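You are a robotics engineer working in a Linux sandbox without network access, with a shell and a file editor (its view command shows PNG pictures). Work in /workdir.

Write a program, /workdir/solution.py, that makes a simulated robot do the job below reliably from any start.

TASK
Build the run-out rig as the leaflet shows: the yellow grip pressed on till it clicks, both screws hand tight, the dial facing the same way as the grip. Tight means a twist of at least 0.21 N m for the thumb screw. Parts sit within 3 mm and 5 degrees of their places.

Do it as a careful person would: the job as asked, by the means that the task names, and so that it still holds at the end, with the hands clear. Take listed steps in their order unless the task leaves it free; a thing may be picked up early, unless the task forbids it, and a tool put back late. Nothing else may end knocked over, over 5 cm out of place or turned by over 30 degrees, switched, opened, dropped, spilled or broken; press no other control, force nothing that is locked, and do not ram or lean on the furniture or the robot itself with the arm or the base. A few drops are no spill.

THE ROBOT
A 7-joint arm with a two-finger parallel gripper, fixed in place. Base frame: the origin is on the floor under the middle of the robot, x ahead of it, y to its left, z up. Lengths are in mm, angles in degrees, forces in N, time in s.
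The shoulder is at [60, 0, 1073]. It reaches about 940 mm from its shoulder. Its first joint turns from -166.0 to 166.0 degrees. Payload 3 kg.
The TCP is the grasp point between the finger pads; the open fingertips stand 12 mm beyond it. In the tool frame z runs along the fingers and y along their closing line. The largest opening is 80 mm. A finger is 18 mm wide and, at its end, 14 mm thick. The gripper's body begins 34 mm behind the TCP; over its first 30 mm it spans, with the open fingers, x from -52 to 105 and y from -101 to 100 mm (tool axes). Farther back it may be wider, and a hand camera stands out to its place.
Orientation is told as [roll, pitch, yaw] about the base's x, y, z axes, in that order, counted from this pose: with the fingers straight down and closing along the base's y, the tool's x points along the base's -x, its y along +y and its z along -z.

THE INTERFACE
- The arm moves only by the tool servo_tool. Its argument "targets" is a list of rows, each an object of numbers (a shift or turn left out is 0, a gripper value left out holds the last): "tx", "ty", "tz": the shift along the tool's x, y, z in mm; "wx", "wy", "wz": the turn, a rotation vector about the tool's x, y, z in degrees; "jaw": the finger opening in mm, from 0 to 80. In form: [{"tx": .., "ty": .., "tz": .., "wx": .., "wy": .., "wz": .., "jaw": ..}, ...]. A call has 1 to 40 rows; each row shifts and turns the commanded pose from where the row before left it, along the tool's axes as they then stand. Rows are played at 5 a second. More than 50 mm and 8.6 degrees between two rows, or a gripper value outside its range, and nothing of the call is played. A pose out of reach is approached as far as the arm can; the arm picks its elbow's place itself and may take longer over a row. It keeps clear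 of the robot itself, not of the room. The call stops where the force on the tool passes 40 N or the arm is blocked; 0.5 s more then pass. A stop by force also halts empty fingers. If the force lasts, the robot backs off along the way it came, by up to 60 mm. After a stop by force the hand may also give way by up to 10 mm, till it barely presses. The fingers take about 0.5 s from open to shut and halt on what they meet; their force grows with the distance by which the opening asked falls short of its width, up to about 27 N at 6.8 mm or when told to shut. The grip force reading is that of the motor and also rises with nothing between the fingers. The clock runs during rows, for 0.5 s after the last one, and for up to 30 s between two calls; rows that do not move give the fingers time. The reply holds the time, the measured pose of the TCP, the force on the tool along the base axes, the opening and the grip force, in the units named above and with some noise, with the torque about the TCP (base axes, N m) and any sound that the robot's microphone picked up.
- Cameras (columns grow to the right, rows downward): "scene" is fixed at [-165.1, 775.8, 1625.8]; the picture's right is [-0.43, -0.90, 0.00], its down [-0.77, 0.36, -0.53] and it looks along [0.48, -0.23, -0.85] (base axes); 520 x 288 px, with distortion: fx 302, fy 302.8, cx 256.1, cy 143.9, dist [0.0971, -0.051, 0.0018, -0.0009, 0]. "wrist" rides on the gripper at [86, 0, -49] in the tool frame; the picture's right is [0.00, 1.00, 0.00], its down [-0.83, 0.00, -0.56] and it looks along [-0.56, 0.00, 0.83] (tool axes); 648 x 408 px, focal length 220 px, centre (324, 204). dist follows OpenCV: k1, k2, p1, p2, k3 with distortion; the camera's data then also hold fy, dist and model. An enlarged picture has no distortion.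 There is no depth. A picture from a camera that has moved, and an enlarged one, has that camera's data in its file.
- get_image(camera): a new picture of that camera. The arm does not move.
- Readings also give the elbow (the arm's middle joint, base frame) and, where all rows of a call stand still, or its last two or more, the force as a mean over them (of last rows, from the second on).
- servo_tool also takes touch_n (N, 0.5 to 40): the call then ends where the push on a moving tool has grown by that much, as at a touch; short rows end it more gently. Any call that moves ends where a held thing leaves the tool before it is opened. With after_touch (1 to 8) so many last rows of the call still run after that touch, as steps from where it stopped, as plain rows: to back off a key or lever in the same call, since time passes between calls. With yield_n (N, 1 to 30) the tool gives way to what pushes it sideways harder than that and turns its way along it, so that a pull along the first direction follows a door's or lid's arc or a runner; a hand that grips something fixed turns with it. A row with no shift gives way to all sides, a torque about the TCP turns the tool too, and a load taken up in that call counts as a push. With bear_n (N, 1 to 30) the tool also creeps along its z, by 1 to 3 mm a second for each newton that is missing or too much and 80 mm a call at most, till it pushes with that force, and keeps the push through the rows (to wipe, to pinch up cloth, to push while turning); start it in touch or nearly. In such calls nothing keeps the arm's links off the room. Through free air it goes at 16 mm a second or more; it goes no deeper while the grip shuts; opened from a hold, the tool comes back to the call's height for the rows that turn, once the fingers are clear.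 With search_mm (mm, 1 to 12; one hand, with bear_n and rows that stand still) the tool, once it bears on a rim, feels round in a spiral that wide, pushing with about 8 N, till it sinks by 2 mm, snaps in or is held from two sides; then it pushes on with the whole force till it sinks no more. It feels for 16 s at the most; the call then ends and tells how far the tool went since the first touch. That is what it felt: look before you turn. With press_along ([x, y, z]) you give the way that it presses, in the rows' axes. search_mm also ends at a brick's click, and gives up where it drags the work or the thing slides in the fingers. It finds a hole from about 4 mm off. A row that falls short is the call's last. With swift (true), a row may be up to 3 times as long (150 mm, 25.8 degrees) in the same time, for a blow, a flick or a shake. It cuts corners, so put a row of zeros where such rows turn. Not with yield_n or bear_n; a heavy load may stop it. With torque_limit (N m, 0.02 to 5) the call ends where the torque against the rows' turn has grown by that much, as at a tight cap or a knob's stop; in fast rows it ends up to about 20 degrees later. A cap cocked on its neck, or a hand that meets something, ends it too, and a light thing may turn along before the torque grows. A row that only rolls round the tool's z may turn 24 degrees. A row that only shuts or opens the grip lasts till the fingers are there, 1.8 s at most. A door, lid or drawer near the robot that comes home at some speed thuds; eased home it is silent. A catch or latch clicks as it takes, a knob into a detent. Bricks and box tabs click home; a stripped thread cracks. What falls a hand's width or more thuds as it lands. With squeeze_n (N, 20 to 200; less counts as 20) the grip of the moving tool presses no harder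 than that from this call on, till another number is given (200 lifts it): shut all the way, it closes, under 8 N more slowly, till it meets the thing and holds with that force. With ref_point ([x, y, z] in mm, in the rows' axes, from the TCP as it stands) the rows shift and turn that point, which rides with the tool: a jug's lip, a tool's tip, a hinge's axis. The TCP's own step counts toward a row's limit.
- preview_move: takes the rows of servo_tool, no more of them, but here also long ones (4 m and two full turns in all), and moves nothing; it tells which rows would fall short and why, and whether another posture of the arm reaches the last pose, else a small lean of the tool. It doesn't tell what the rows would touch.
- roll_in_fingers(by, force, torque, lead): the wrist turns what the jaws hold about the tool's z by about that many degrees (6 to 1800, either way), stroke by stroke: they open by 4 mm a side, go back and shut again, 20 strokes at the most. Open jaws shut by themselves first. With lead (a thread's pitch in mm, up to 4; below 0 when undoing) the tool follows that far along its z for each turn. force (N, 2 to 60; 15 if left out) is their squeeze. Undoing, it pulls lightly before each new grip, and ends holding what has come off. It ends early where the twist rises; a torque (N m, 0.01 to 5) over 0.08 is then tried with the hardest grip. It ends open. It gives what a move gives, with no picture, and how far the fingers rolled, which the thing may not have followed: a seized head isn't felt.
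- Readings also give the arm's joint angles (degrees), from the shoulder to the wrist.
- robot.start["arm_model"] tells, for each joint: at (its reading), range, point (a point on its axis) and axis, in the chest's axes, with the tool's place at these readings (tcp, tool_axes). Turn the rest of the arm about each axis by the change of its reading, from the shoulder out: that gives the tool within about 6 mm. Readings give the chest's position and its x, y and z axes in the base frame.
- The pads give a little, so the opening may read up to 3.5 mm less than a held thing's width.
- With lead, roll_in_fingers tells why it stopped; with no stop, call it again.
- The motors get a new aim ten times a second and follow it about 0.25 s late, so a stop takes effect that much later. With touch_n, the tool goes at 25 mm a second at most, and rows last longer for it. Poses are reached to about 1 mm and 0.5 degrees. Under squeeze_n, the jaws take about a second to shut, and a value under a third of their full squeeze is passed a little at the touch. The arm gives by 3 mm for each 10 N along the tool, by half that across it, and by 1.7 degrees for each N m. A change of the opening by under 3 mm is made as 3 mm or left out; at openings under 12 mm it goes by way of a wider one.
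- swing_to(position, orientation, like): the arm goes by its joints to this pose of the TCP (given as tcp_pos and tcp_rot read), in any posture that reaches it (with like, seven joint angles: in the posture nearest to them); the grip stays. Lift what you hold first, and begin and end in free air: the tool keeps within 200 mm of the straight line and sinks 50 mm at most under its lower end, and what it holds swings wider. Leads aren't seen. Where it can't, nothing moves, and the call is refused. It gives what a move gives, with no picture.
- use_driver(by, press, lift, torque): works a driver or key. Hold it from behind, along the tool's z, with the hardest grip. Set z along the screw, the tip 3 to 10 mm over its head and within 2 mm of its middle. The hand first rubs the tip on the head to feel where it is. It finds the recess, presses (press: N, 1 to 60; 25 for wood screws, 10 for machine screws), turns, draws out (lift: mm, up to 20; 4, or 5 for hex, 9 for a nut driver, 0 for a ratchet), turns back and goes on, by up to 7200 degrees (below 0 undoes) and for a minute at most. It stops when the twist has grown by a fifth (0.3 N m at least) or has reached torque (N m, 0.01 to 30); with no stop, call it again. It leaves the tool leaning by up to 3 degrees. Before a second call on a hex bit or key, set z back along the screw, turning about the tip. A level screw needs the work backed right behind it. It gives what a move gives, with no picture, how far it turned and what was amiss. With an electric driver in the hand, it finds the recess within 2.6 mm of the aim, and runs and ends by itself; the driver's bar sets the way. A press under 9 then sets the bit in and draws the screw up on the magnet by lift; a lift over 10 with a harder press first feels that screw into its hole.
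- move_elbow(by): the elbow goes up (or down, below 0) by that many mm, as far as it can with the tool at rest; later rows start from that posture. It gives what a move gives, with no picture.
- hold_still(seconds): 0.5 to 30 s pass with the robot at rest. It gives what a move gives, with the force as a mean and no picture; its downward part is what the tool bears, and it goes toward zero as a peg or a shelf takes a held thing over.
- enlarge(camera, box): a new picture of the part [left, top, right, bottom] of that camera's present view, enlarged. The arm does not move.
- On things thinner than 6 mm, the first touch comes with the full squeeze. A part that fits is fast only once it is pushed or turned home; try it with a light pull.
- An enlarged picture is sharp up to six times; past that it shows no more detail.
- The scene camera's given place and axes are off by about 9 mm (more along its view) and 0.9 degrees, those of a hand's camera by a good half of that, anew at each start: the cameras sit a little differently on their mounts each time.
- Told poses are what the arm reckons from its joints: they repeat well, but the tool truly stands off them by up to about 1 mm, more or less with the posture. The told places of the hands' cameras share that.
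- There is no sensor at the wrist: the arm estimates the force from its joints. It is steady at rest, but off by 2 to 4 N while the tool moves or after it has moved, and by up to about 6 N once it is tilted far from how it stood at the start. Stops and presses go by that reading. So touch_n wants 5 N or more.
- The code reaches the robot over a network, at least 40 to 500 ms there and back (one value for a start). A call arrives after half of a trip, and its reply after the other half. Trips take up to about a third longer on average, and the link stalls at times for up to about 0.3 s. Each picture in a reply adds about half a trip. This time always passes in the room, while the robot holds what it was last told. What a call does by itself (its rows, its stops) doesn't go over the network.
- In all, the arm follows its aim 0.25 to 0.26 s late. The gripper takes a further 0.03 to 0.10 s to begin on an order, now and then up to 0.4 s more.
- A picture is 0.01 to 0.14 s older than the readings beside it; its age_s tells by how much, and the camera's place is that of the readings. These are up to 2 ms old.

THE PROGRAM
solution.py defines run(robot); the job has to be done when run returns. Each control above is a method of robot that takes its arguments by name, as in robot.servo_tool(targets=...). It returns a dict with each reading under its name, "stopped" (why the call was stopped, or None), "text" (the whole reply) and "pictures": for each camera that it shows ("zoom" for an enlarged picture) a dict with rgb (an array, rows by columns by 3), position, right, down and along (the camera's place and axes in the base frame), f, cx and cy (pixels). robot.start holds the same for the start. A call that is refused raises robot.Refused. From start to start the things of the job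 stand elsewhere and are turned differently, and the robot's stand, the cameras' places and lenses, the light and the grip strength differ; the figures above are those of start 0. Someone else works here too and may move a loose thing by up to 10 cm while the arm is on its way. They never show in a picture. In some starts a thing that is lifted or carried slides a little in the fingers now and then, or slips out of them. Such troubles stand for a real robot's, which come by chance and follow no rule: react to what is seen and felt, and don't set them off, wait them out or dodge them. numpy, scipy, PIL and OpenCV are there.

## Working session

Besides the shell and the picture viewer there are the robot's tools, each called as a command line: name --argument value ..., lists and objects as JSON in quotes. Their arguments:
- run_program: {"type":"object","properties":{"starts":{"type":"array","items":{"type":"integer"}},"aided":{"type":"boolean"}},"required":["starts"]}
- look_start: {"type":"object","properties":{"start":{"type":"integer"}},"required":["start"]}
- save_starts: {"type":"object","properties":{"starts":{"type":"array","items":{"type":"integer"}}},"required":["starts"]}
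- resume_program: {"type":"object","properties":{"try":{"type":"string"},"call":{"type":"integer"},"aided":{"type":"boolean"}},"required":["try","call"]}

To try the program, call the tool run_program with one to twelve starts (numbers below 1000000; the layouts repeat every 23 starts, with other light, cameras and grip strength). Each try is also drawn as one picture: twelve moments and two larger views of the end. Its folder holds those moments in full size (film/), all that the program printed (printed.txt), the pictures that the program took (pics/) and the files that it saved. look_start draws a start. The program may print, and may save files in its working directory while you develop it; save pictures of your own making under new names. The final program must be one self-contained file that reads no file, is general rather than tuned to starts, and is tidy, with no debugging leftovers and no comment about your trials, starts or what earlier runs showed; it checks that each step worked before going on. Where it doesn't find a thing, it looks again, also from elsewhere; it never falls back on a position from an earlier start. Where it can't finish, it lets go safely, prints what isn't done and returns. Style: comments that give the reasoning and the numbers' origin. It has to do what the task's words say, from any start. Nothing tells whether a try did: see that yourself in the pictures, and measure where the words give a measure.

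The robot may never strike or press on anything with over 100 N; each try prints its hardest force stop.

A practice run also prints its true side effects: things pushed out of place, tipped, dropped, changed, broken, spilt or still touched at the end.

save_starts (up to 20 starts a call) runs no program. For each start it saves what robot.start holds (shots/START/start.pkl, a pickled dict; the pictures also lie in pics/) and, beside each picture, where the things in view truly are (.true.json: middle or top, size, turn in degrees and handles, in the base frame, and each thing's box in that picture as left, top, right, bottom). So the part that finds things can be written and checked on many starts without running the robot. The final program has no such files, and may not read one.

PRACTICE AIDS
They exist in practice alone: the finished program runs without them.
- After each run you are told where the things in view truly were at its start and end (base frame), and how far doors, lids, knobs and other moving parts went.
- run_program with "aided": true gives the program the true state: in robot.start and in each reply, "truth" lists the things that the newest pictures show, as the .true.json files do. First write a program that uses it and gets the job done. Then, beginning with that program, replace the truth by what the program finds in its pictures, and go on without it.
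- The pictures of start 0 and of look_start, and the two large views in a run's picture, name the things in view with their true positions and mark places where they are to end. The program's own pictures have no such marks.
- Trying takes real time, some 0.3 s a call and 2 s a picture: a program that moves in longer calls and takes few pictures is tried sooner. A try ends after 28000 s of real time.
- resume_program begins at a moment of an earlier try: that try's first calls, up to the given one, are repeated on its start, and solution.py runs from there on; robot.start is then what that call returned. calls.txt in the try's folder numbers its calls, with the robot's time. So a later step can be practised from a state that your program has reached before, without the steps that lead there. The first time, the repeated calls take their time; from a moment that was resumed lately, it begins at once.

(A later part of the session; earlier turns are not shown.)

```bash
cd /workdir; sed -n 176,236p src/j_job.py; cat src/g_plan.py
```

```text
        arm = self.arm
        arm.travel(shift(z=40) @ goal @ inv(arm.load.pose), self.look.relief())
        planned = self.tool_for(goal)
        with suppress(Setback):     # it is then laid down by touch alone
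            self.measure_load()
        tool = self.tool_for(goal)
        # Whatever has slid, the fingers must not go lower than the table.
        tool[2, 3] += max(0, 1.5 - finger_room(Relief([]), tool[None], arm.width, 0)[0])
        if not arm.move(shift(z=8) @ tool, step=5, touch_n=8):
            arm.move(shift(z=-1) @ tool, step=1.5, touch_n=6)
        pose = tool @ arm.load.pose
        pose[2, 3] -= self.look.relief().room(pose[None], arm.load.kind.corners, 0)[0]
        self.let_go(pose if near(tool, planned, 10, 10) else None, opening)

    def draw_bar(self, block):
        """Draws the bar most of the way out of its block; puts it back and gives False if the block comes along.

        The light block locks on a bar that leans away from its middle, and frees itself from one that
        leans towards it.
        """
        arm, start, hole = self.arm, self.arm.aim, (BAR_HOLE, 0, 30)
        leaning = about(carry(block.pose, (BAR_HOLE, 0, 17)), turn(block.pose[:3, 1], 1.5)) @ start
        arm.move(leaning, shift(*(20 * Z + 1.5 * block.pose[:3, 0])) @ leaning, step=3)
        found = self.look.measure(WHITE_BLOCK, [shift(z=h) @ block.pose for h in (0, 10, 20)], [2, 2, 3, 1, 2, 1],
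                                  [(BAR, arm.pose @ arm.load.pose)], axes=block.pose)[0]
        if carry(found.pose - block.pose, hole)[2] < 7:
            return True
        arm.move(start, step=3, touch_n=10)
        self.let_go(block.pose @ BAR_IN_BLOCK, 30)
        return False

    def drag(self, plan, riders):
        """Slides the held block aside over the table, with whatever stands in it."""
        arm, load = self.arm, self.arm.load
        before = arm.pose @ load.pose
        arm.move(plan.goal @ inv(before) @ arm.aim, step=4)
        for rider in riders:
            rider.pose = arm.pose @ load.pose @ inv(before) @ rider.pose
        self.let_go(arm.pose @ load.pose, plan.release)

    # ------------------------------------------------------------ fitting

    def slide_in(self, step, tool, aim, way):
        """Lowers the held part into its seat; gives whether it is in far enough to be let go."""
        arm = self.arm
        for force in (10, 18):      # a chamfer takes the firmer push to draw the part aside
            gap = (tool - arm.pose)[:3, 3] @ way
            if gap < step.rim - 4 or not arm.move(shift(*(4 - step.rim) * way) @ aim, step=1.5, touch_n=force):
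                arm.move(shift(*1.5 * way) @ aim, step=1.5 if step.rim < 20 else 3, touch_n=force)
            gap = (tool - arm.pose)[:3, 3] @ way
            if gap < 2:
                break
        return gap < step.rim - 3

    def press_on(self, step, tool, aim, way):
        """Presses the grip onto the bar till it clicks; gives whether it did.

        That takes about 12 N, at which the end stop leans back on its pins by 5 mm. From about
        17 N on it rides up off them, so the push grows by a millimetre at a time.
        """
        arm, idle, clicked = self.arm, self.arm.force, False


# ---------------------------------------------------------------- choosing grasps

class Transfer:
    """One carry: the tool's pose in the part, the part's width there, its goal, and the opening to let go with."""

    def __init__(self, grasp, width, goal, release, final, cost):
        self.grasp, self.width, self.goal, self.release = grasp, width, goal, min(80.0, release)
        self.final, self.cost = final, cost


def levelled(tools):
    """The tool poses, with closing lines that slope by 17 to 40 degrees turned to a slope of 12."""
    line, out = tools[:, :3, 1], tools.copy()
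    slope = np.degrees(np.arcsin(np.clip(line[:, 2:], -1, 1)))
    excess = np.where((np.abs(slope) > 17) & (np.abs(slope) < 40), slope - 12 * np.sign(slope), 0)
    out[:, :3, :3] = Rotation.from_rotvec(excess * unit(np.cross(Z, line)), degrees=True).as_matrix() @ tools[:, :3, :3]
    return out


class Planner:
    """Finds the next carry of a part, by way of a free spot on the table if one grasp can't do."""

    REGRASP = 3.0       # what setting a part down and taking it anew costs, on the scale of Linkage.cost

    def __init__(self, linkage, scene):
        self.linkage, self.scene = linkage, scene

    def relief(self, thing, pose):
        return Relief([*self.scene.known(thing), Thing(thing.kind, pose)])

    def approaches(self, relief, tools, widths, askew):
        """Costs, finger gaps and tool poses for these grasps.

        A part that lies askew is met by fingers that are more level and open wider; they square it as they shut.
        """
        if not askew:
            return (*self.linkage.cost(relief, tools, widths), tools)
        tools, extras = levelled(tools), np.array([0, 4, 8])
        costs, gaps = np.transpose([self.linkage.cost(relief, tools, np.minimum(widths + 2 * extra, 70))
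                                    for extra in extras], (1, 2, 0))
        best = np.arange(len(tools)), (costs + 0.1 * extras).argmin(1)
        return costs[best], (gaps + extras)[best], tools

    def options(self, thing, poses, run_up=None, askew=False):
        """For each grasp: the least cost over these equivalent poses, that pose, and the finger gap."""
        grasps, widths, _ = thing.kind.grasps
        relief, widths = self.relief(thing, poses[0]), np.tile(widths, len(poses))
        costs, gaps, tools = self.approaches(relief, (poses[:, None] @ grasps).reshape(-1, 4, 4), widths, askew)
        if run_up is not None:
            ok = np.isfinite(costs)
            costs[ok] = np.maximum(costs[ok], self.linkage.cost(relief, shift(*run_up) @ tools[ok], widths[ok])[0])
        best = costs.reshape(len(poses), -1).argmin(0)
        pick = best * len(grasps) + np.arange(len(grasps))
        return costs[pick], poses[best], gaps[pick]

    def seatings(self, thing, seats, run_up):
        """The options at the part's seats, without the grasps that can't fit it."""
        kind = thing.kind
        grasps, _, penalties = kind.grasps
        each = [self.options(thing, kind.twins(seat), run_up) for seat, _ in seats]
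        costs = np.array([cost + extra for (cost, _, _), (_, extra) in zip(each, seats)])
        best = costs.argmin(0), np.arange(len(grasps))
        cost = np.where(penalties < SPARE, costs[best], np.inf)
        way_in = np.array([seats[0][0]] + ([] if run_up is None else [shift(*run_up) @ seats[0][0]]))
        if Relief(self.scene.loose(thing)).room(way_in, kind.hull, 3).min() < 3:
            cost += np.inf
        sight = np.degrees(np.arccos(unit((grasps @ CAMERA)[:, :3, 3])[:, 2]))
        if kind in (SCREW, DIAL):
            # The camera has to see the long tip past the head, yet not square from the side,
            # whence it can't tell how far off the tip is.
            cost += np.where(sight < 25, np.inf, np.clip(sight - 60, 0, None) / 15)
        if kind is GRIP:    # seen along its axis, it doesn't show how it is tilted
            cost += np.clip(np.abs(sight - 90) - 65, 0, None) / 8
        if kind is BAR:     # it shouldn't point straight at the camera
            cost += np.clip(30 - np.linalg.norm((grasps @ CAMERA)[:, :2, 3], axis=1), 0, None) / 10
        return cost, np.array([e[1] for e in each])[best], np.array([e[2] for e in each])[best]

    def free_spot(self, thing):
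        """A place on the table that is easy to reach and far from everything else."""
        relief = Relief(self.scene.known(thing))
        free = cv2.distanceTransform((relief.height < TABLE + 1).astype(np.uint8), cv2.DIST_L2, 5)
        low, high = self.scene.outline.min(0), self.scene.outline.max(0)
        spots = np.mgrid[low[0]:high[0]:10, low[1]:high[1]:10, TABLE:TABLE + 1].reshape(3, -1).T
        room = np.minimum(np.minimum(free[relief.cells(spots)], self.scene.inset(spots) + 10), 140)
        far = np.linalg.norm((spots - self.linkage.shoulder)[:, :2], axis=1)
        away = np.linalg.norm(spots - self.scene.base.middle, axis=1)
        return spots[(room - 0.3 * np.clip(np.abs(far - 570) - 70, 0, None) - 0.06 * away).argmax()]

    def stages(self, thing):
        """The ways to lay the part on a free spot, each as its equivalent poses."""
        kind, spot = thing.kind, self.free_spot(thing)
        places = [shift(*spot) @ turn(Z, heading(spot - self.linkage.shoulder))]
        if kind is BAR:     # slanting fingertips reach below it, so it is let go just over the table
            places = [shift(z=5) @ places[0]]
        if kind in (GRIP, BUSH, STOP, VEE):     # these are so low that the hand can turn them only on a raised place
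            places += [block.pose @ shift(x, 0, height) for block in self.scene.known()
                       for holder, x, height in ((BLACK_BLOCK, -42, 42), (BLACK_BLOCK, 28, 42), (WHITE_BLOCK, -49, 30))
                       if block.kind is holder]
        for place, rest in itertools.product(places, kind.rests):
            upright = abs(rest[2, 2]) > 0.99
            for yaw in [0] if upright and not kind.period else range(0, kind.period if upright else 360, 90):
                yield kind.twins(place @ turn(Z, yaw) @ rest, 45 if upright else 180)

    def transfer(self, thing, seats, run_up=None):
        """The first carry of the cheapest way to one of the seats, given as (pose, extra cost).

        With no seats, it is a carry to a free spot.
        """
        grasps, widths, penalties = thing.kind.grasps

        def link(a, b):
            return (a[0] + b[0] + penalties).min()

        start, goal = self.options(thing, thing.kind.twins(thing.pose), askew=thing.askew), None
        if np.isinf(start[0].min()):
            return None
        if seats:
            goal = self.seatings(thing, seats, run_up)
            ends, togo = [goal], [0.0]
            if link(start, goal) > start[0].min() + goal[0].min() + self.REGRASP + 0.5:
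                stages = [self.options(thing, poses) for poses in self.stages(thing)]
                once = [self.REGRASP + link(stage, goal) for stage in stages]
                twice = [self.REGRASP + min(link(a, b) + c for b, c in zip(stages, once)) for a in stages]
                ends, togo = ends + stages, togo + list(np.minimum(once, twice))
        else:
            ends = [self.options(thing, poses) for poses in self.stages(thing)]
            togo = [0.0] * len(ends)
        totals = [link(start, end) + rest for end, rest in zip(ends, togo)]
        if np.isinf(min(totals)):
            return None
        end = ends[np.argmin(totals)]
        k = (start[0] + end[0] + penalties).argmin()
        twin = inv(thing.pose) @ start[1][k]
        return Transfer(twin @ grasps[k], widths[k], end[1][k] @ inv(twin), widths[k] + 2 * end[2][k], end is goal,
                        min(totals))

    def hindrance(self, part, seats, run_up):
        """The carry that gets out of the way what keeps a part from being fitted, as (thing, transfer)."""
        scene, spots = self.scene, (part.middle, seats[0][0][:3, 3])

        def is_free():
            return self.transfer(part, seats, run_up) is not None

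        neighbours = sorted(scene.loose(part), key=lambda t: min(map(t.distance, spots)))[:6]
        for k, other in enumerate(neighbours):
            gone = dict.fromkeys(t for t in neighbours[:k] if t.kind not in HOLDERS and t.kind is not BAR)
            with scene.supposing({**gone, other: None}):
                if not is_free():
                    continue
            spot = min(spots, key=other.distance)
            riders = [] if other.kind in HOLDERS else scene.riders(other)
            for thing in riders or [other] + [t for t in scene.loose() if t.kind in HOLDERS and other in scene.riders(t)]:
                plan = self.nudge(thing, other, spot, gone, is_free) if thing.kind in HOLDERS else self.transfer(thing, [])
                if plan:
                    return thing, plan
        return None

    def nudge(self, block, offender, spot, gone, is_free):
        """A drag of a holder block that takes the offender (itself or a rider) far enough from a spot.

        A block has to end within 50 mm and 30 degrees of where it stood.
        """
        scene, (grasps, widths, penalties) = self.scene, block.kind.grasps
        train, block.home = [block, *scene.riders(block)], block.pose if block.home is None else block.home
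        relief, skin = Relief(scene.known(*train)), block.kind.skin(6) + Z
        goals = [about(carry(block.home, block.kind.middle), shift(*carry(turn(Z, way), 45 * X)) @ turn(Z, yaw)) @ block.home
                 for way in range(0, 360, 30) for yaw in (0, -12, 12, -25, 25)]
        goals = [G for G in goals if not near(G, block.pose, 8, 6)
                 and relief.room(np.array([between(block.pose, G, s) for s in (0.5, 1)]), skin, 3).min() > 0]
        points = carry(inv(block.pose) @ offender.pose, offender.kind.bulk)
        goals.sort(key=lambda G: -np.linalg.norm(carry(G, points) - spot, axis=1).min())
        start = self.options(block, block.pose[None])

        def dragged(G):
            return {t: G @ inv(block.pose) @ t.pose for t in train}

        # A drag that would do even if it fell somewhat short comes first.
        for share, goal in itertools.product((0.87, 1), goals[:10]):
            with scene.supposing(dragged(goal)):
                end = self.options(block, goal[None])
            costs = start[0] + end[0] + penalties
            k = costs.argmin()
            with scene.supposing({**dragged(between(block.home, goal, share)), **gone}):
                if np.isfinite(costs[k]) and is_free():
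                    return Transfer(grasps[k], widths[k], goal, widths[k] + 2 * end[2][k], False, costs[k])
        return None

    def resting_place(self, thing, held, width):
        """A pose on a free spot in which to lay a part down just as it is held; None if there is none."""
        spot, best = self.free_spot(thing), (np.inf, None)
        relief = Relief(self.scene.known(thing))
        for rest in thing.kind.rests:
            poses = np.array([shift(*spot) @ turn(Z, yaw) @ T for yaw in range(0, 360, 20)
                              for T in thing.kind.twins(rest, 10)])
            costs = self.linkage.cost(relief, shift(z=3) @ poses @ inv(held), np.full(len(poses), width))[0]
            best = min(best, (costs.min(), poses[costs.argmin()]), key=lambda b: b[0])
        return best[1]

    def twist(self, thing, grasps, width, swing):
        """The best of the grasps from which the hand can swing over a range of angles about the part's z axis."""
        turns = np.array([thing.pose @ turn(Z, a) for a in np.linspace(*swing, 1 + int(np.ceil(np.ptp(swing) / 12)))])
        poses = (turns @ np.array(grasps)[:, None]).reshape(-1, 4, 4)
        costs = self.linkage.cost(Relief(self.scene.known(thing)), poses, np.full(len(poses), width))[0]
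        costs = costs.reshape(len(grasps), -1).max(1)
        q7 = self.linkage.inverse(poses)[0][:, 6].reshape(len(grasps), -1)
        costs[(np.abs(np.diff(q7)) > 90).any(1)] = np.inf       # it would pass the last joint's end
        return grasps[costs.argmin()] if np.isfinite(costs.min()) else None
```

```bash
cd /workdir; cat src/h_arm.py src/i_find.py
```

```text
# ---------------------------------------------------------------- moving and looking

class Setback(Exception):
    """A step went wrong in a way that a fresh look and another attempt may mend."""


class Load:
    """A thing in the fingers: its pose in the tool frame and the opening that it was gripped at."""

    def __init__(self, thing, pose, width):
        self.thing, self.kind, self.pose, self.width = thing, thing.kind, pose, width


class Arm:
    """The robot's controls in terms of poses."""

    def __init__(self, robot):
        self.robot, self.linkage = robot, Linkage(robot.start)
        self.mount_fix, self.load = np.eye(4), None
        self.read(robot.start)

    def read(self, reply, aims=()):
        """Takes in a reply; gives the reason if the call was stopped.

        Rows count from the commanded pose, which the tool lags behind. It is the one of aims
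        that is nearest to the tool, unless the tool has left them all.
        """
        self.reply, self.width = reply, reply["width"]
        self.joints, self.force = np.array(reply["joint angles"], float), np.array(reply["force"], float)
        self.pose = shift(*reply["tcp_pos"])
        self.pose[:3, :3] = Rotation.from_euler("xyz", reply["tcp_rot"], degrees=True).as_matrix() @ TOOL_DOWN[:3, :3]
        self.aim = min(aims, key=lambda T: np.linalg.norm((T - self.pose)[:3, 3]), default=self.pose)
        if not near(self.aim, self.pose, 5 + 0.7 * np.linalg.norm(self.force), 2.5):
            self.aim = self.pose
        if self.load:
            thing = self.load.thing
            thing.last = carry(self.pose @ self.load.pose, thing.kind.middle)
            if self.width < 2:
                self.load = None
                raise Setback(f"the {thing.kind.name} has slipped out of the fingers")
        return reply["stopped"]

    def move(self, *poses, step=45.0, rest=0, **options):
        """Goes straight from pose to pose at step mm a row; gives the reason if it was stopped."""
        path = [self.aim]
        for pose in poses:
            first, d = path[-1], to_six(inv(path[-1]) @ pose)
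            n = int(max(np.linalg.norm(d[:3]) / step, np.linalg.norm(d[3:]) / min(8, 1 + step / 3))) + 1
            path += [between(first, pose, (k + 1) / n) for k in range(n)]
        path += [path[-1]] * rest
        for k in range(0, len(path) - 1, 40):
            legs = list(zip(path[k:k + 40], path[k + 1:k + 41]))
            rows = [dict(zip(("tx", "ty", "tz", "wx", "wy", "wz"), to_six(inv(a) @ b).tolist())) for a, b in legs]
            reply = self.robot.servo_tool(targets=rows, **options)
            if reply["stopped"]:
                return self.read(reply, [between(a, b, s) for a, b in legs for s in np.linspace(0, 1, 16)])
            self.read(reply, [legs[-1][1]])
        return None

    def home_in(self, goal, way, marks, tip=(0, 0, 0)):
        """Nears the goal along a direction, halting at each of the marks (mm short of it).

        The joints stick, so the tool lags by up to 2 mm. That changes little along a straight
        line, and is steered out at a tip in the tool frame. Gives the pose to aim for from here on.
        """
        aim, pushes = goal, []
        for mark in marks:
            stopped = self.move(shift(*-mark * way) @ aim, step=8, touch_n=10)
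            pushes.append(-self.force @ way)
            if stopped or pushes[-1] > pushes[0] + 9:
                raise Setback("the hand has met something")
            aim = shift(*0.6 * (carry(goal, tip) - mark * way - carry(self.pose, tip))) @ aim
        return aim

    def rise(self, height, step=12):
        return self.move(shift(z=height) @ self.aim, step=step)

    def jaws(self, width):
        self.read(self.robot.servo_tool(targets=[{"jaw": float(np.clip(width, 0, 80))}]), [self.aim])

    def polar(self, T, q7):
        """A pose as reach, bearing, height, lean (two numbers) and spin, unwound as the last joint is."""
        out = T[:3, 3] - self.linkage.shoulder
        local = turn(Z, -heading(out)) @ T
        lean = swing_onto(-Z, local[:3, 2])
        spin = heading((inv(lean @ TOOL_DOWN) @ local)[:3, 0])
        return np.r_[np.hypot(*out[:2]), heading(out), T[2, 3], rotvec(lean)[:2], q7 + (spin - q7 + 180) % 360 - 180]

    def unpolar(self, p):
        return (shift(*self.linkage.shoulder[:2]) @ turn(Z, p[1]) @ shift(p[0], 0, p[2]) @ turn((p[3], p[4], 0), 1.0)
                @ TOOL_DOWN @ turn(Z, p[5]))

    def route(self, goal, q7, relief):
        """A way to the goal: straight up, round the shoulder high enough over everything, straight down."""
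        first, last = self.polar(self.aim, self.joints[6]), self.polar(goal, q7)
        span = np.abs(last - first) * (1, np.radians(max(first[0], last[0])), 1, 5.5, 5.5, 5.5)
        s = np.linspace(0, 1, int(np.linalg.norm(span) / 40) + 3)[:, None]
        skin = [HAND_SKIN, *(carry(T, FINGER_SKIN) for T in finger_poses(np.eye(4), self.width))]
        skin = np.vstack(skin + ([carry(self.load.pose, self.load.kind.skin(6))] if self.load else []))
        routes = []
        for inward in (0, 70, 140, 220, 300):
            track = first + s * (last - first)
            track[:, 0] -= np.minimum(inward * np.sin(np.pi * s[:, 0]) ** 0.7, np.maximum(track[:, 0] - 330, 0))
            poses = np.array([self.unpolar(p) for p in track])
            # The rows cut corners and a load may hang askew, hence 25 mm all round.
            need = np.maximum(25 - relief.room(poses, skin, 25), 0)
            need = np.maximum(need, 30 - self.linkage.arm_room(relief, self.linkage.inverse(poses)[0]))
            need = np.max([need, np.r_[need[1:], 0], np.r_[0, need[:-1]]], 0)
            need[[0, -1]] = np.minimum(need[[0, -1]], 150)
            poses[:, 2, 3] += np.minimum(np.maximum.accumulate(need), np.maximum.accumulate(need[::-1])[::-1])
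            beyond = np.isinf(self.linkage.inverse(poses)[1]).sum()
            routes.append((300 * beyond + need.max() + 0.5 * inward, poses))
            if not beyond and need.max() < 60:
                break
        return min(routes, key=lambda r: r[0])[1]

    def travel(self, goal, relief, slack=8):
        """Goes through free air to within slack mm of a pose, in the posture that was planned for it."""
        (q,), _ = self.linkage.inverse(goal[None])
        for attempt in range(2):
            stopped = self.move(*self.route(goal, q[6], relief), goal)
            if not stopped:
                break
            if self.load or attempt:
                raise Setback(f"stopped on the way ({stopped})")
        # The arm picks its elbow's place itself and may wind up till it falls short. A swing by
        # the joints undoes that, but needs headroom.
        headroom = np.clip(TABLE + 330 - goal[2, 3], 0, 130)
        if not near(goal, self.pose, 8, 3) or np.abs(self.joints - q).max() > (80 if headroom else 30):
            if headroom:
                self.rise(headroom, step=30)
            self.swing(shift(z=headroom) @ goal)
            if headroom:
                self.move(goal, step=30, touch_n=15)
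        if not near(self.aim, self.pose, 2, 0.5):       # stops leave the commanded pose a little uncertain
            self.aim = self.pose
        if not near(goal, self.pose, slack, slack / 2):
            raise Setback("the arm falls short of its goal")

    def swing(self, goal):
        """Goes by the joints to a pose, if the robot finds a way."""
        angles = Rotation.from_matrix((goal @ TOOL_DOWN)[:3, :3]).as_euler("xyz", degrees=True)
        like = self.linkage.inverse(goal[None])[0][0]
        with suppress(self.robot.Refused):
            reply = self.robot.swing_to(position=goal[:3, 3].tolist(), orientation=angles.tolist(), like=like.tolist())
            self.read(reply, [goal])

    def picture(self, box):
        """An enlarged picture of a part of the wrist camera's view."""
        picture = self.robot.enlarge(camera="wrist", box=[int(round(b)) for b in box])["pictures"]["zoom"]
        view = View(picture, self.mount_fix, [(FINGER, T) for T in finger_poses(self.pose, self.width)])
        view.told[:3, 3] = self.pose[:3, 3] + view.told[:3, :3] @ -inv(CAMERA)[:3, 3]
        view.pose, view.tool = view.told @ self.mount_fix, self.pose
        return view

    def close_up(self, points, margin=12.0):
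        """The most enlarged picture that holds these points, with a margin in mm."""
        p = carry(inv(self.pose @ CAMERA @ self.mount_fix), points)
        depth = np.maximum(p[:, 2:], 30)
        low, high = (((p[:, :2] + side * margin) / depth * 220 + FRAME / 2) for side in (-1, 1))
        low, high = np.clip(low.min(0), 0, FRAME), np.clip(high.max(0), 0, FRAME)
        half = FRAME / 2 * np.clip(((high - low) / FRAME).max(), 1 / 5, 1)
        middle = np.clip((low + high) / 2, half, FRAME - half)
        return self.picture([*(middle - half), *(middle + half)])


# ---------------------------------------------------------------- keeping track of the things

class Lookout:
    """Finds the things with the wrist camera and keeps the scene up to date."""

    def __init__(self, arm, scene):
        self.arm, self.scene = arm, scene
        self.views, self.origins = [], []       # the first survey, and the things as they lay in it

    def relief(self, *left_out):
        return Relief(self.scene.known(*left_out))

    def sweep(self, bearings, pitch, reach):
        """Pictures of the table from 430 mm above it, where the hand passes over all that stands on it."""
        camera = self.arm.robot.start["pictures"]["scene"]
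        work = camera["position"] + camera["along"] * (TABLE - camera["position"][2]) / camera["along"][2]
        shoulder, views = self.arm.linkage.shoulder, []
        for bearing in heading(work - shoulder) + np.array(bearings):
            eye = shift(*shoulder[:2]) @ turn(Z, bearing) @ shift(reach, 0, TABLE + 430)
            self.arm.travel(eye @ turn(Y, pitch) @ TOOL_DOWN @ shift(*-CAMERA[:3, 3]), self.relief(), 200)
            views.append(self.arm.picture([110, 0, 538, 270]))      # the part that the fingers leave free
        return views

    def survey(self, wide=False):
        """Pictures of the work area, which is where the fixed camera looks."""
        if wide:
            return self.sweep((70, 25, -25, -70), 18, 340) + self.sweep((-70, -35, -10, 10, 35, 70), 4, 640)
        return self.sweep((38, 0, -38), 16, 380) + self.sweep((-42, -21, 0, 21, 42), 8, 610)

    def vantage(self, points, distance, earlier=(), left_out=()):
        """Goes to a pose from which the points are seen well, and otherwise than in earlier views."""
        middle, relief = points.mean(0), self.relief()
        poses = np.array([shift(*middle) @ turn(Z, yaw) @ turn(Y, pitch) @ TOOL_DOWN @ CAMERA @ shift(z=-far) @ inv(CAMERA)
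                          for yaw in range(0, 360, 15) for pitch in (-20, 0, 20) for far in distance * np.array([1, 1.3, 1.7, 2.3])])
        eyes = (poses @ CAMERA)[:, :3, 3]
        q, strain = self.arm.linkage.inverse(poses)
        room = np.min([relief.room(poses, HAND_SKIN, 25), self.arm.linkage.arm_room(relief, q),
                       finger_room(relief, poses, self.arm.width, 25)], 0)
        rays = eyes[:, None, None] + np.linspace(0, 0.8, 30)[:, None, None] * (points[::1 + len(points) // 12] - eyes[:, None, None])
        hidden = (rays[..., 2] < self.relief(*left_out).under(rays)).any(1).mean(1)
        cost = (np.where(room > 20, 0.5 * strain, np.inf) + 6 * hidden + 2 * np.linalg.norm(eyes - middle, axis=1) / distance
                + np.abs(q[:, 6] - self.arm.joints[6]) / 150 + 6 * (1 + poses[:, 2, 2]))
        for view in earlier:
            cost += 6 * np.clip(unit(eyes - middle) @ unit(view.eye - middle) - 0.7, 0, 1) / 0.3
        if np.isinf(cost.min()):
            raise Setback("no place to look from")
        self.arm.travel(poses[cost.argmin()], relief, 40)

    def calibrate(self):
        """Finds how the wrist camera sits on its mount, from pictures of the base plate from all round."""
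        base, tried, views, fits = self.scene.base, [], [], []
        while len(views) < 5 and len(tried) < 8:
            self.vantage(carry(base.pose, BASE.bulk), 210, tried, [base])
            view = self.arm.close_up(carry(base.pose, BASE.corners), 25)
            tried.append(view)
            # Till then the plate may seem higher or lower than it is by more than one fit bridges.
            starts = [self.scene.narrow(BASE, shift(z=dz) @ base.pose, [view], 10) for dz in (0, -7, 7, -14, 14)]
            best = max((fit(BASE, T @ turn(Z, a), [view], [5, 5, 8, 0.6, 0.6, 2], 4)
                        for T in starts for a in range(0, 360, 90)), key=lambda f: f.support)
            if best.support > 0.65:
                views, fits = [*views, view], [*fits, best]
        if len(views) < 3:
            raise Setback("the base plate is not seen clearly")
        for _ in range(2):
            self.arm.mount_fix, base.pose, _ = solve_mount(views, fits, BASE)
            for view in views + self.views:
                view.pose = view.told @ self.arm.mount_fix
            fits = [fit(BASE, base.pose, [view], [3, 3, 3, 0.6, 0.6, 1], 1.5) for view in views]
        self.scene.height_doubt = 0.5

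    def novel(self, thing, found):
        """Marks down the poses of a dropped part whose edges showed before it was picked up: they are other things'."""
        def stale(T):
            middle = carry(T, thing.kind.middle)
            if thing.last is None or any(t.kind is thing.kind and t.distance(middle) < 15 for t in self.origins):
                return 0
            return max(0, fit(thing.kind, T, self.views, [1, 1, 0.3, 0.1, 0.1, 0.5], 1, self.scene.blockers(thing)).proof - 0.2)

        return ranked((merit - stale(f.pose), f) for merit, f in found)

    def place(self, thing, views):
        """Searches the views for the thing and notes its pose if it is there; gives the merit of that, or 0."""
        scene, block, found = self.scene, self.scene.all(WHITE_BLOCK)[0], []
        if thing.kind is BAR and block.pose is not None:
            found = [(merit + 0.2, f) for merit, f in scene.rate(thing, [block.pose @ BAR_IN_BLOCK], views)]
        for thorough in (False, True):
            if not found or found[0][0] < 1.1:
                found = ranked(found + self.novel(thing, scene.search(thing, views, thorough)))
        if not found or found[0][0] < 0.85 or found[0][1].support < 0.45:
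            if thing.kind is not LEAFLET:       # even a rough place of the leaflet keeps the arm off it
                thing.pose = None
            return 0
        thing.pose = found[0][1].pose
        return found[0][0]

    def hunt(self, thing, reach):
        """Looks closely from three sides at where a part was last held: it may have fallen onto others."""
        scene, views, spot = self.scene, [], np.r_[thing.last[:2], TABLE + 30]
        area = spot + np.mgrid[-1:2, -1:2, 0:2].reshape(3, -1).T * (reach, reach, 30)
        for _ in range(3):
            self.vantage(area, 130 + 2 * reach, views, scene.things)
            views.append(self.arm.close_up(area, thing.kind.radius))
        found = self.novel(thing, scene.search(thing, views, True))
        if not found or found[0][0] < 1.1 or found[0][1].proof < 0.65:
            found = ranked(found + self.novel(thing, scene.tumbled(thing, views, spot, reach)))
        merit, best = found[0]
        if merit > 0.85 and best.proof > (FAIR if thing.pose is None else SURE):
            thing.pose = best.pose

    def take_stock(self):
        """Finds the table and the large things, calibrates the camera on the base, then finds the parts."""
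        scene = self.scene
        (block,), (bar,) = scene.all(WHITE_BLOCK), scene.all(BAR)
        for wide in (False, True):
            self.views = self.views * wide + self.survey(wide)
            scene.learn_table(self.views)
            if all([self.place(thing, self.views) for thing in scene.things if thing.kind in FIXTURES]):
                break
        if scene.base.pose is None:
            raise Setback("the base plate is not found")
        # The bar, upright in its block, is the one part tall enough to be in the hand's way.
        with scene.supposing({} if block.pose is None else {bar: block.pose @ BAR_IN_BLOCK}):
            self.calibrate()
        scene.learn_table(self.views)
        for thing in scene.things:
            if thing is not scene.base:
                self.place(thing, self.views)
        self.origins = [Thing(thing.kind, thing.pose) for thing in scene.known()]

    def refresh(self, wide):
        """Looks over the table anew: keeps what still lies where it was, and searches for the rest."""
        scene, base = self.scene, self.scene.base
        views = self.survey() + (self.survey(True) if wide else [])
        seated, doubtful = [t for t in scene.things if t.seat is not None], []
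        for thing in scene.known(*seated, *scene.all(LEAFLET)):
            (merit, found), = scene.rate(thing, [thing.pose], views)
            if merit < 0.95 or not near(found.pose, thing.pose, 3, 4):
                for lost in [thing] + seated * (thing is base):
                    lost.pose = None
        for thing in scene.things:
            if thing.pose is None and thing.seat is None:
                merit = self.place(thing, views)
                if thing.last is not None and (merit < 1.15 or np.hypot(*(thing.middle - thing.last)[:2]) > 100):
                    doubtful.append(thing)
            if thing is base and base.pose is not None:
                for part in seated:
                    part.pose = base.pose @ part.seat
        for thing in doubtful:
            self.hunt(thing, 100 if wide else 60)

    def confirm(self, thing):
        """Refits a thing and its neighbours in a close-up; looks from elsewhere too till no doubt is left."""
        scene, kind, first, views = self.scene, thing.kind, thing.pose, []
        for attempt in range(4):
            if attempt:
                self.vantage(carry(thing.pose, kind.bulk), 170, views, [thing])
            view = self.arm.close_up(carry_all(np.array([first, thing.pose]), kind.corners).reshape(-1, 3), 40)
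            views = [*views[-1:], view]
            # It may have been moved, or lie in another way than it seemed to from afar.
            poses = [thing.pose, scene.narrow(kind, thing.pose, views, 5)] + [first] * bool(attempt)
            merit, found = scene.rate(thing, poses, views)[0]
            rivals = [(m, f) for m, f in scene.search(thing, views, True)
                      if thing.distance(carry(f.pose, kind.middle)) < 20 or (m > 1 and found.proof < SURE)]
            merit, found = ranked([(merit, found)] + rivals)[0]
            if attempt and found.proof < 0.6:
                merit, found = ranked([(merit, found)] + [(m - 0.08, f) for m, f in scene.lean(thing, [found.pose], views)])[0]
            lead = np.inf
            if kind in (STOP, GRIP, PILLAR, BAR, VEE):      # their two ends look much alike
                (_, other), = scene.rate(thing, [found.pose @ about(kind.middle, OVER)], views)
                lead = abs(found.evidence - other.evidence)
                found = max(found, other, key=lambda f: f.evidence + 5 * (f.pose[:3, 2] @ thing.pose[:3, 2] > 0))
            pose = max(kind.twins(found.pose, 1), key=lambda T: (T * thing.pose)[:3, :3].sum())
            settled = (near(pose @ shift(*kind.middle), thing.pose @ shift(*kind.middle), 8, 15)
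                       and found.proof > (FAIR if attempt else SURE) and (lead > 5 or attempt > 1))
            thing.pose = pose
            if settled or merit < 0.6:
                break
        if not settled:
            thing.pose, thing.last = None, carry(first, kind.middle) if thing.last is None else thing.last
            raise Setback(f"the {kind.name} is no longer where it was")
        for other in scene.known(thing, scene.base):
            if other.seat is None:
                (merit, found), = scene.rate(other, [other.pose], [view])
                if found.proof > SURE and found.count > 60:
                    other.pose = found.pose

    def measure(self, kind, starts, doubt, blockers, **options):
        """Fits a thing in a close-up, from the expected pose and from any further starts.

        Gives the best fit, the share of the thing's bulk that has its colour, and the view.
        """
        view = self.arm.close_up(carry_all(np.array(starts), kind.corners).reshape(-1, 3))
        fits = [fit(kind, starts[0], [view], doubt, 3, blockers, start=T, **options) for T in starts]
        best = max(fits, key=lambda f: f.proof + 0.03 * (f is fits[0]))
        return best, self.scene.scores(kind, best.pose, np.zeros((1, 3)), [view], 2.5, blockers)[1, 0], view
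```

```bash
cd /workdir; grep -c ok /tmp/land.txt; grep BAD /tmp/land.txt; cat dev/land.py; grep -n "Setback" runs/027_start19/log.txt runs/027_start20/log.txt | cut -c1-200
```

```text
358
0 BAD 15 bridge rest0 push20 z0 [(2, 'base'), (18, 'pillar')]  NONE 1s
7 BAD 17 bridge rest0 push3 z0 [(2, 'base'), (41, 'pillar')]  NONE 0s
9 BAD 7 bush rest2 push44 z0 [(2, 'base'), (25, 'end stop')]  NONE 0s
13 BAD 16 bush rest2 push0 z0 [(4, 'base'), (18, 'pillar')]  NONE 0s
44 BAD 12 front vee block rest2 push0 z0 [(16, 'white block'), (38, 'test bar')]  NONE 2s
48 BAD 2 grip rest2 push0 z19 [(2, 'base'), (3, 'vee block')]  NONE 1s
54 BAD 5 end stop rest1 push44 z0 [(2, 'base'), (49, 'vee block')]  NONE 0s
59 BAD 14 bridge rest0 push14 z0 [(1, 'base'), (24, 'black block')]  NONE 0s
67 BAD 14 grip rest1 push0 z0 [(46, 'bush'), (135, 'pillar')]  NONE 13s
68 BAD 8 first pillar rest1 push8 z20 [(1, 'base'), (4, 'vee block')]  NONE 1s
70 BAD 11 grip rest1 push7 z20 [(0, 'base'), (2, 'vee block')]  NONE 1s
72 BAD 17 bush rest1 push0 z0 [(50, 'black block'), (64, 'leaflet')]  NONE 30s
78 BAD 13 first pillar rest1 push50 z19 [(1, 'base'), (7, 'vee block')]  NONE 0s
86 BAD 17 bridge rest0 push0 z0 [(34, 'base'), (56, 'black block')]  NONE 0s
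91 BAD 13 test bar rest0 push34 z0 [(3, 'bush'), (45, 'white block')]  NONE 1s
117 BAD 2 bush rest1 push0 z0 [(88, 'white block'), (181, 'leaflet')]  NONE 15s
122 BAD 15 second screw rest0 push42 z0 [(3, 'dial'), (82, 'leaflet')]  black block1>1(0.1) black block1>1(0.1) black block1>1(0.1) black block1>1(0.1) black block1>1(0.1) black block1>1(0.1) black block1>1(0.1) black block1>1(0.1) LOOP 28s
137 BAD 8 bush rest1 push0 z0 [(201, 'base'), (222, 'end stop')]  NONE 16s
157 BAD 0 test bar rest0 push0 z31 [(1, 'white block'), (61, 'grip')]  NONE 5s
160 BAD 1 second pillar rest1 push0 z0 [(7, 'base'), (30, 'grip')]  NONE 0s
161 BAD 17 first pillar rest1 push10 z0 [(3, 'base'), (11, 'end stop')]  NONE 0s
168 BAD 6 test bar rest0 push0 z0 [(10, 'white block'), (102, 'leaflet')]  NONE 2s
176 BAD 4 bush rest1 push0 z0 [(47, 'leaflet'), (76, 'base')]  NONE 15s
186 BAD 0 second pillar rest1 push3 z20 [(1, 'base'), (2, 'end stop')]  NONE 0s
194 BAD 16 bush rest2 push0 z0 [(30, 'base'), (50, 'pillar')]  NONE 0s
215 BAD 15 bush rest2 push0 z0 [(50, 'white block'), (57, 'leaflet')]  NONE 0s
219 BAD 2 first screw rest0 push28 z0 [(3, 'base'), (11, 'leaflet')]  NONE 1s
221 BAD 6 first pillar rest1 push54 z0 [(2, 'base'), (13, 'pillar')]  NONE 0s
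225 BAD 15 bridge rest0 push58 z0 [(2, 'base'), (21, 'end stop')]  NONE 0s
238 BAD 11 grip rest2 push31 z21 [(1, 'base'), (4, 'vee block')]  NONE 0s
246 BAD 12 test bar rest0 push44 z0 [(1, 'white block'), (102, 'bush')]  NONE 1s
251 BAD 1 second pillar rest1 push0 z21 [(1, 'base'), (5, 'vee block')]  NONE 0s
259 BAD 26 bridge rest0 push10 z0 [(2, 'base'), (46, 'black block')]  NONE 0s
267 BAD 10 second pillar rest1 push0 z0 [(8, 'base'), (18, 'leaflet')]  NONE 0s
277 BAD 1 second pillar rest1 push0 z21 [(1, 'base'), (2, 'vee block')]  NONE 0s
304 BAD 13 second pillar rest1 push33 z19 [(1, 'base'), (3, 'vee block')]  NONE 0s
319 BAD 16 end stop rest1 push24 z20 [(0, 'base'), (1, 'vee block')]  NONE 0s
339 BAD 0 test bar rest0 push30 z0 [(1, 'white block'), (29, 'leaflet')]  NONE 1s
341 BAD 17 bridge rest0 push0 z0 [(25, 'base'), (28, 'grip')]  NONE 0s
345 BAD 5 bridge rest0 push0 z0 [(3, 'base'), (23, 'end stop')]  NONE 0s
367 BAD 13 grip rest2 push6 z0 [(3, 'base'), (58, 'vee block')]  NONE 0s
381 BAD 14 second screw rest0 push17 z0 [(2, 'base'), (11, 'black block')]  NONE 0s
# Monte Carlo of landings after a drop: can the planner get the part to its seat?
exec(open('/workdir/dev/tools.py').read())
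import time
class R: start=pickle.load(open('/workdir/shots/0/start.pkl','rb')); Refused=Exception
def tilt(T): return round(angle(T[:3,2],-Z))
W={VEE:[.5,.3,.1,.1],STOP:[.3,.5,.15,.05],BAR:[1],GRIP:[.3,.3,.4],PILLAR:[.15,.85,0],BRIDGE:[1,0],SCREW:[1,0],BUSH:[.3,.2,.5],DIAL:[.7,.3]}
def setup(seed):
    rng=np.random.default_rng(seed); run=RUNS[rng.integers(18)]; job=Job(R); sc=job.scene
    job.look.vantage=job.look.confirm=lambda *a:None
    d=pickle.load(open(f'/workdir/dev/scenes/scene_{run}.pkl','rb')); sc.tones,sc.outline,fix=d[-3:]
    for t,(n,p) in zip(sc.things,d): t.pose=p
    B=sc.base.pose; n=rng.integers(12)
    for step in STEPS[:n]:
        th=[t for t in sc.all(step.kind) if t.seat is None][0]; th.pose=B@step.seat; th.seat=step.seat
    step=STEPS[n]; kind=step.kind; th,*rest=[t for t in sc.all(kind) if t.seat is None]
    for t in rest: t.kind=make_copy(kind)
    home=th.middle; th.pose=None; relief=Relief(sc.known())
    for _ in range(50):
        far=np.linalg.norm((B[:3,3]-home)[:2]); spot=home+unit((B[:3,3]-home)*(1,1,0))*min(far,rng.exponential(110))+rng.normal(0,30,3)
        i=rng.choice(len(W[kind]),p=W[kind]); T=shift(*spot[:2],TABLE)@turn(Z,rng.uniform(0,360))@kind.rests[i]; way=carry(turn(Z,rng.uniform(0,360)),X)
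        for s in range(0,60):
            P=shift(*way*s)@T; h=relief.under(carry(P,kind.hull))
            if h.max()<TABLE+1: break
            if np.ptp(h)<1 and h.max()<TABLE+45: P=shift(z=h.max()-TABLE)@P; break
        else: continue
        if sc.inset(P[:3,3])>15: break
    th.pose=P; return job,step,th,run,i,s
import copy
def make_copy(k): return copy.copy(k)
def chain(job,step):
    sc=job.scene; o=''
    for k in range(8):
        try: t2,tr=job.next_carry(step)
        except Setback as e: return False,o+' NONE'
        o+=f' {"" if t2.kind is step.kind else t2.kind.name}{tilt(t2.pose@tr.grasp)}>{tilt(tr.goal@tr.grasp)}({tr.cost:.1f})'; mv=tr.goal@inv(t2.pose)
        if t2.kind in HOLDERS:
            for r in sc.riders(t2): r.pose=mv@r.pose
        t2.pose=tr.goal
        if t2.kind is BAR and not tr.final: t2.pose=shift(z=-5)@t2.pose
        if tr.final: return True,o
    return False,o+' LOOP'
if __name__=='__main__':
  seeds=range(int(sys.argv[1]),int(sys.argv[2])) if sys.argv[1]!='l' else map(int,sys.argv[2:])
  for seed in seeds:
    job,step,th,run,i,s=setup(seed); t0=time.time(); z=th.pose[2,3]; pts=carry(th.pose,th.kind.hull)
    nb=sorted((round(float(np.linalg.norm(carry(t.pose,t.kind.skin(5))[:,None]-pts[None,::5],axis=2).min())),t.kind.name) for t in job.scene.known(th) if t.distance(th.middle)<250)[:2]
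    ok,o=chain(job,step); print(seed,'ok ' if ok else 'BAD',run[9:],step.name,f'rest{i} push{s} z{pts[:,2].min()-TABLE:.0f}',nb,o,f'{time.time()-t0:.0f}s',flush=True)
```

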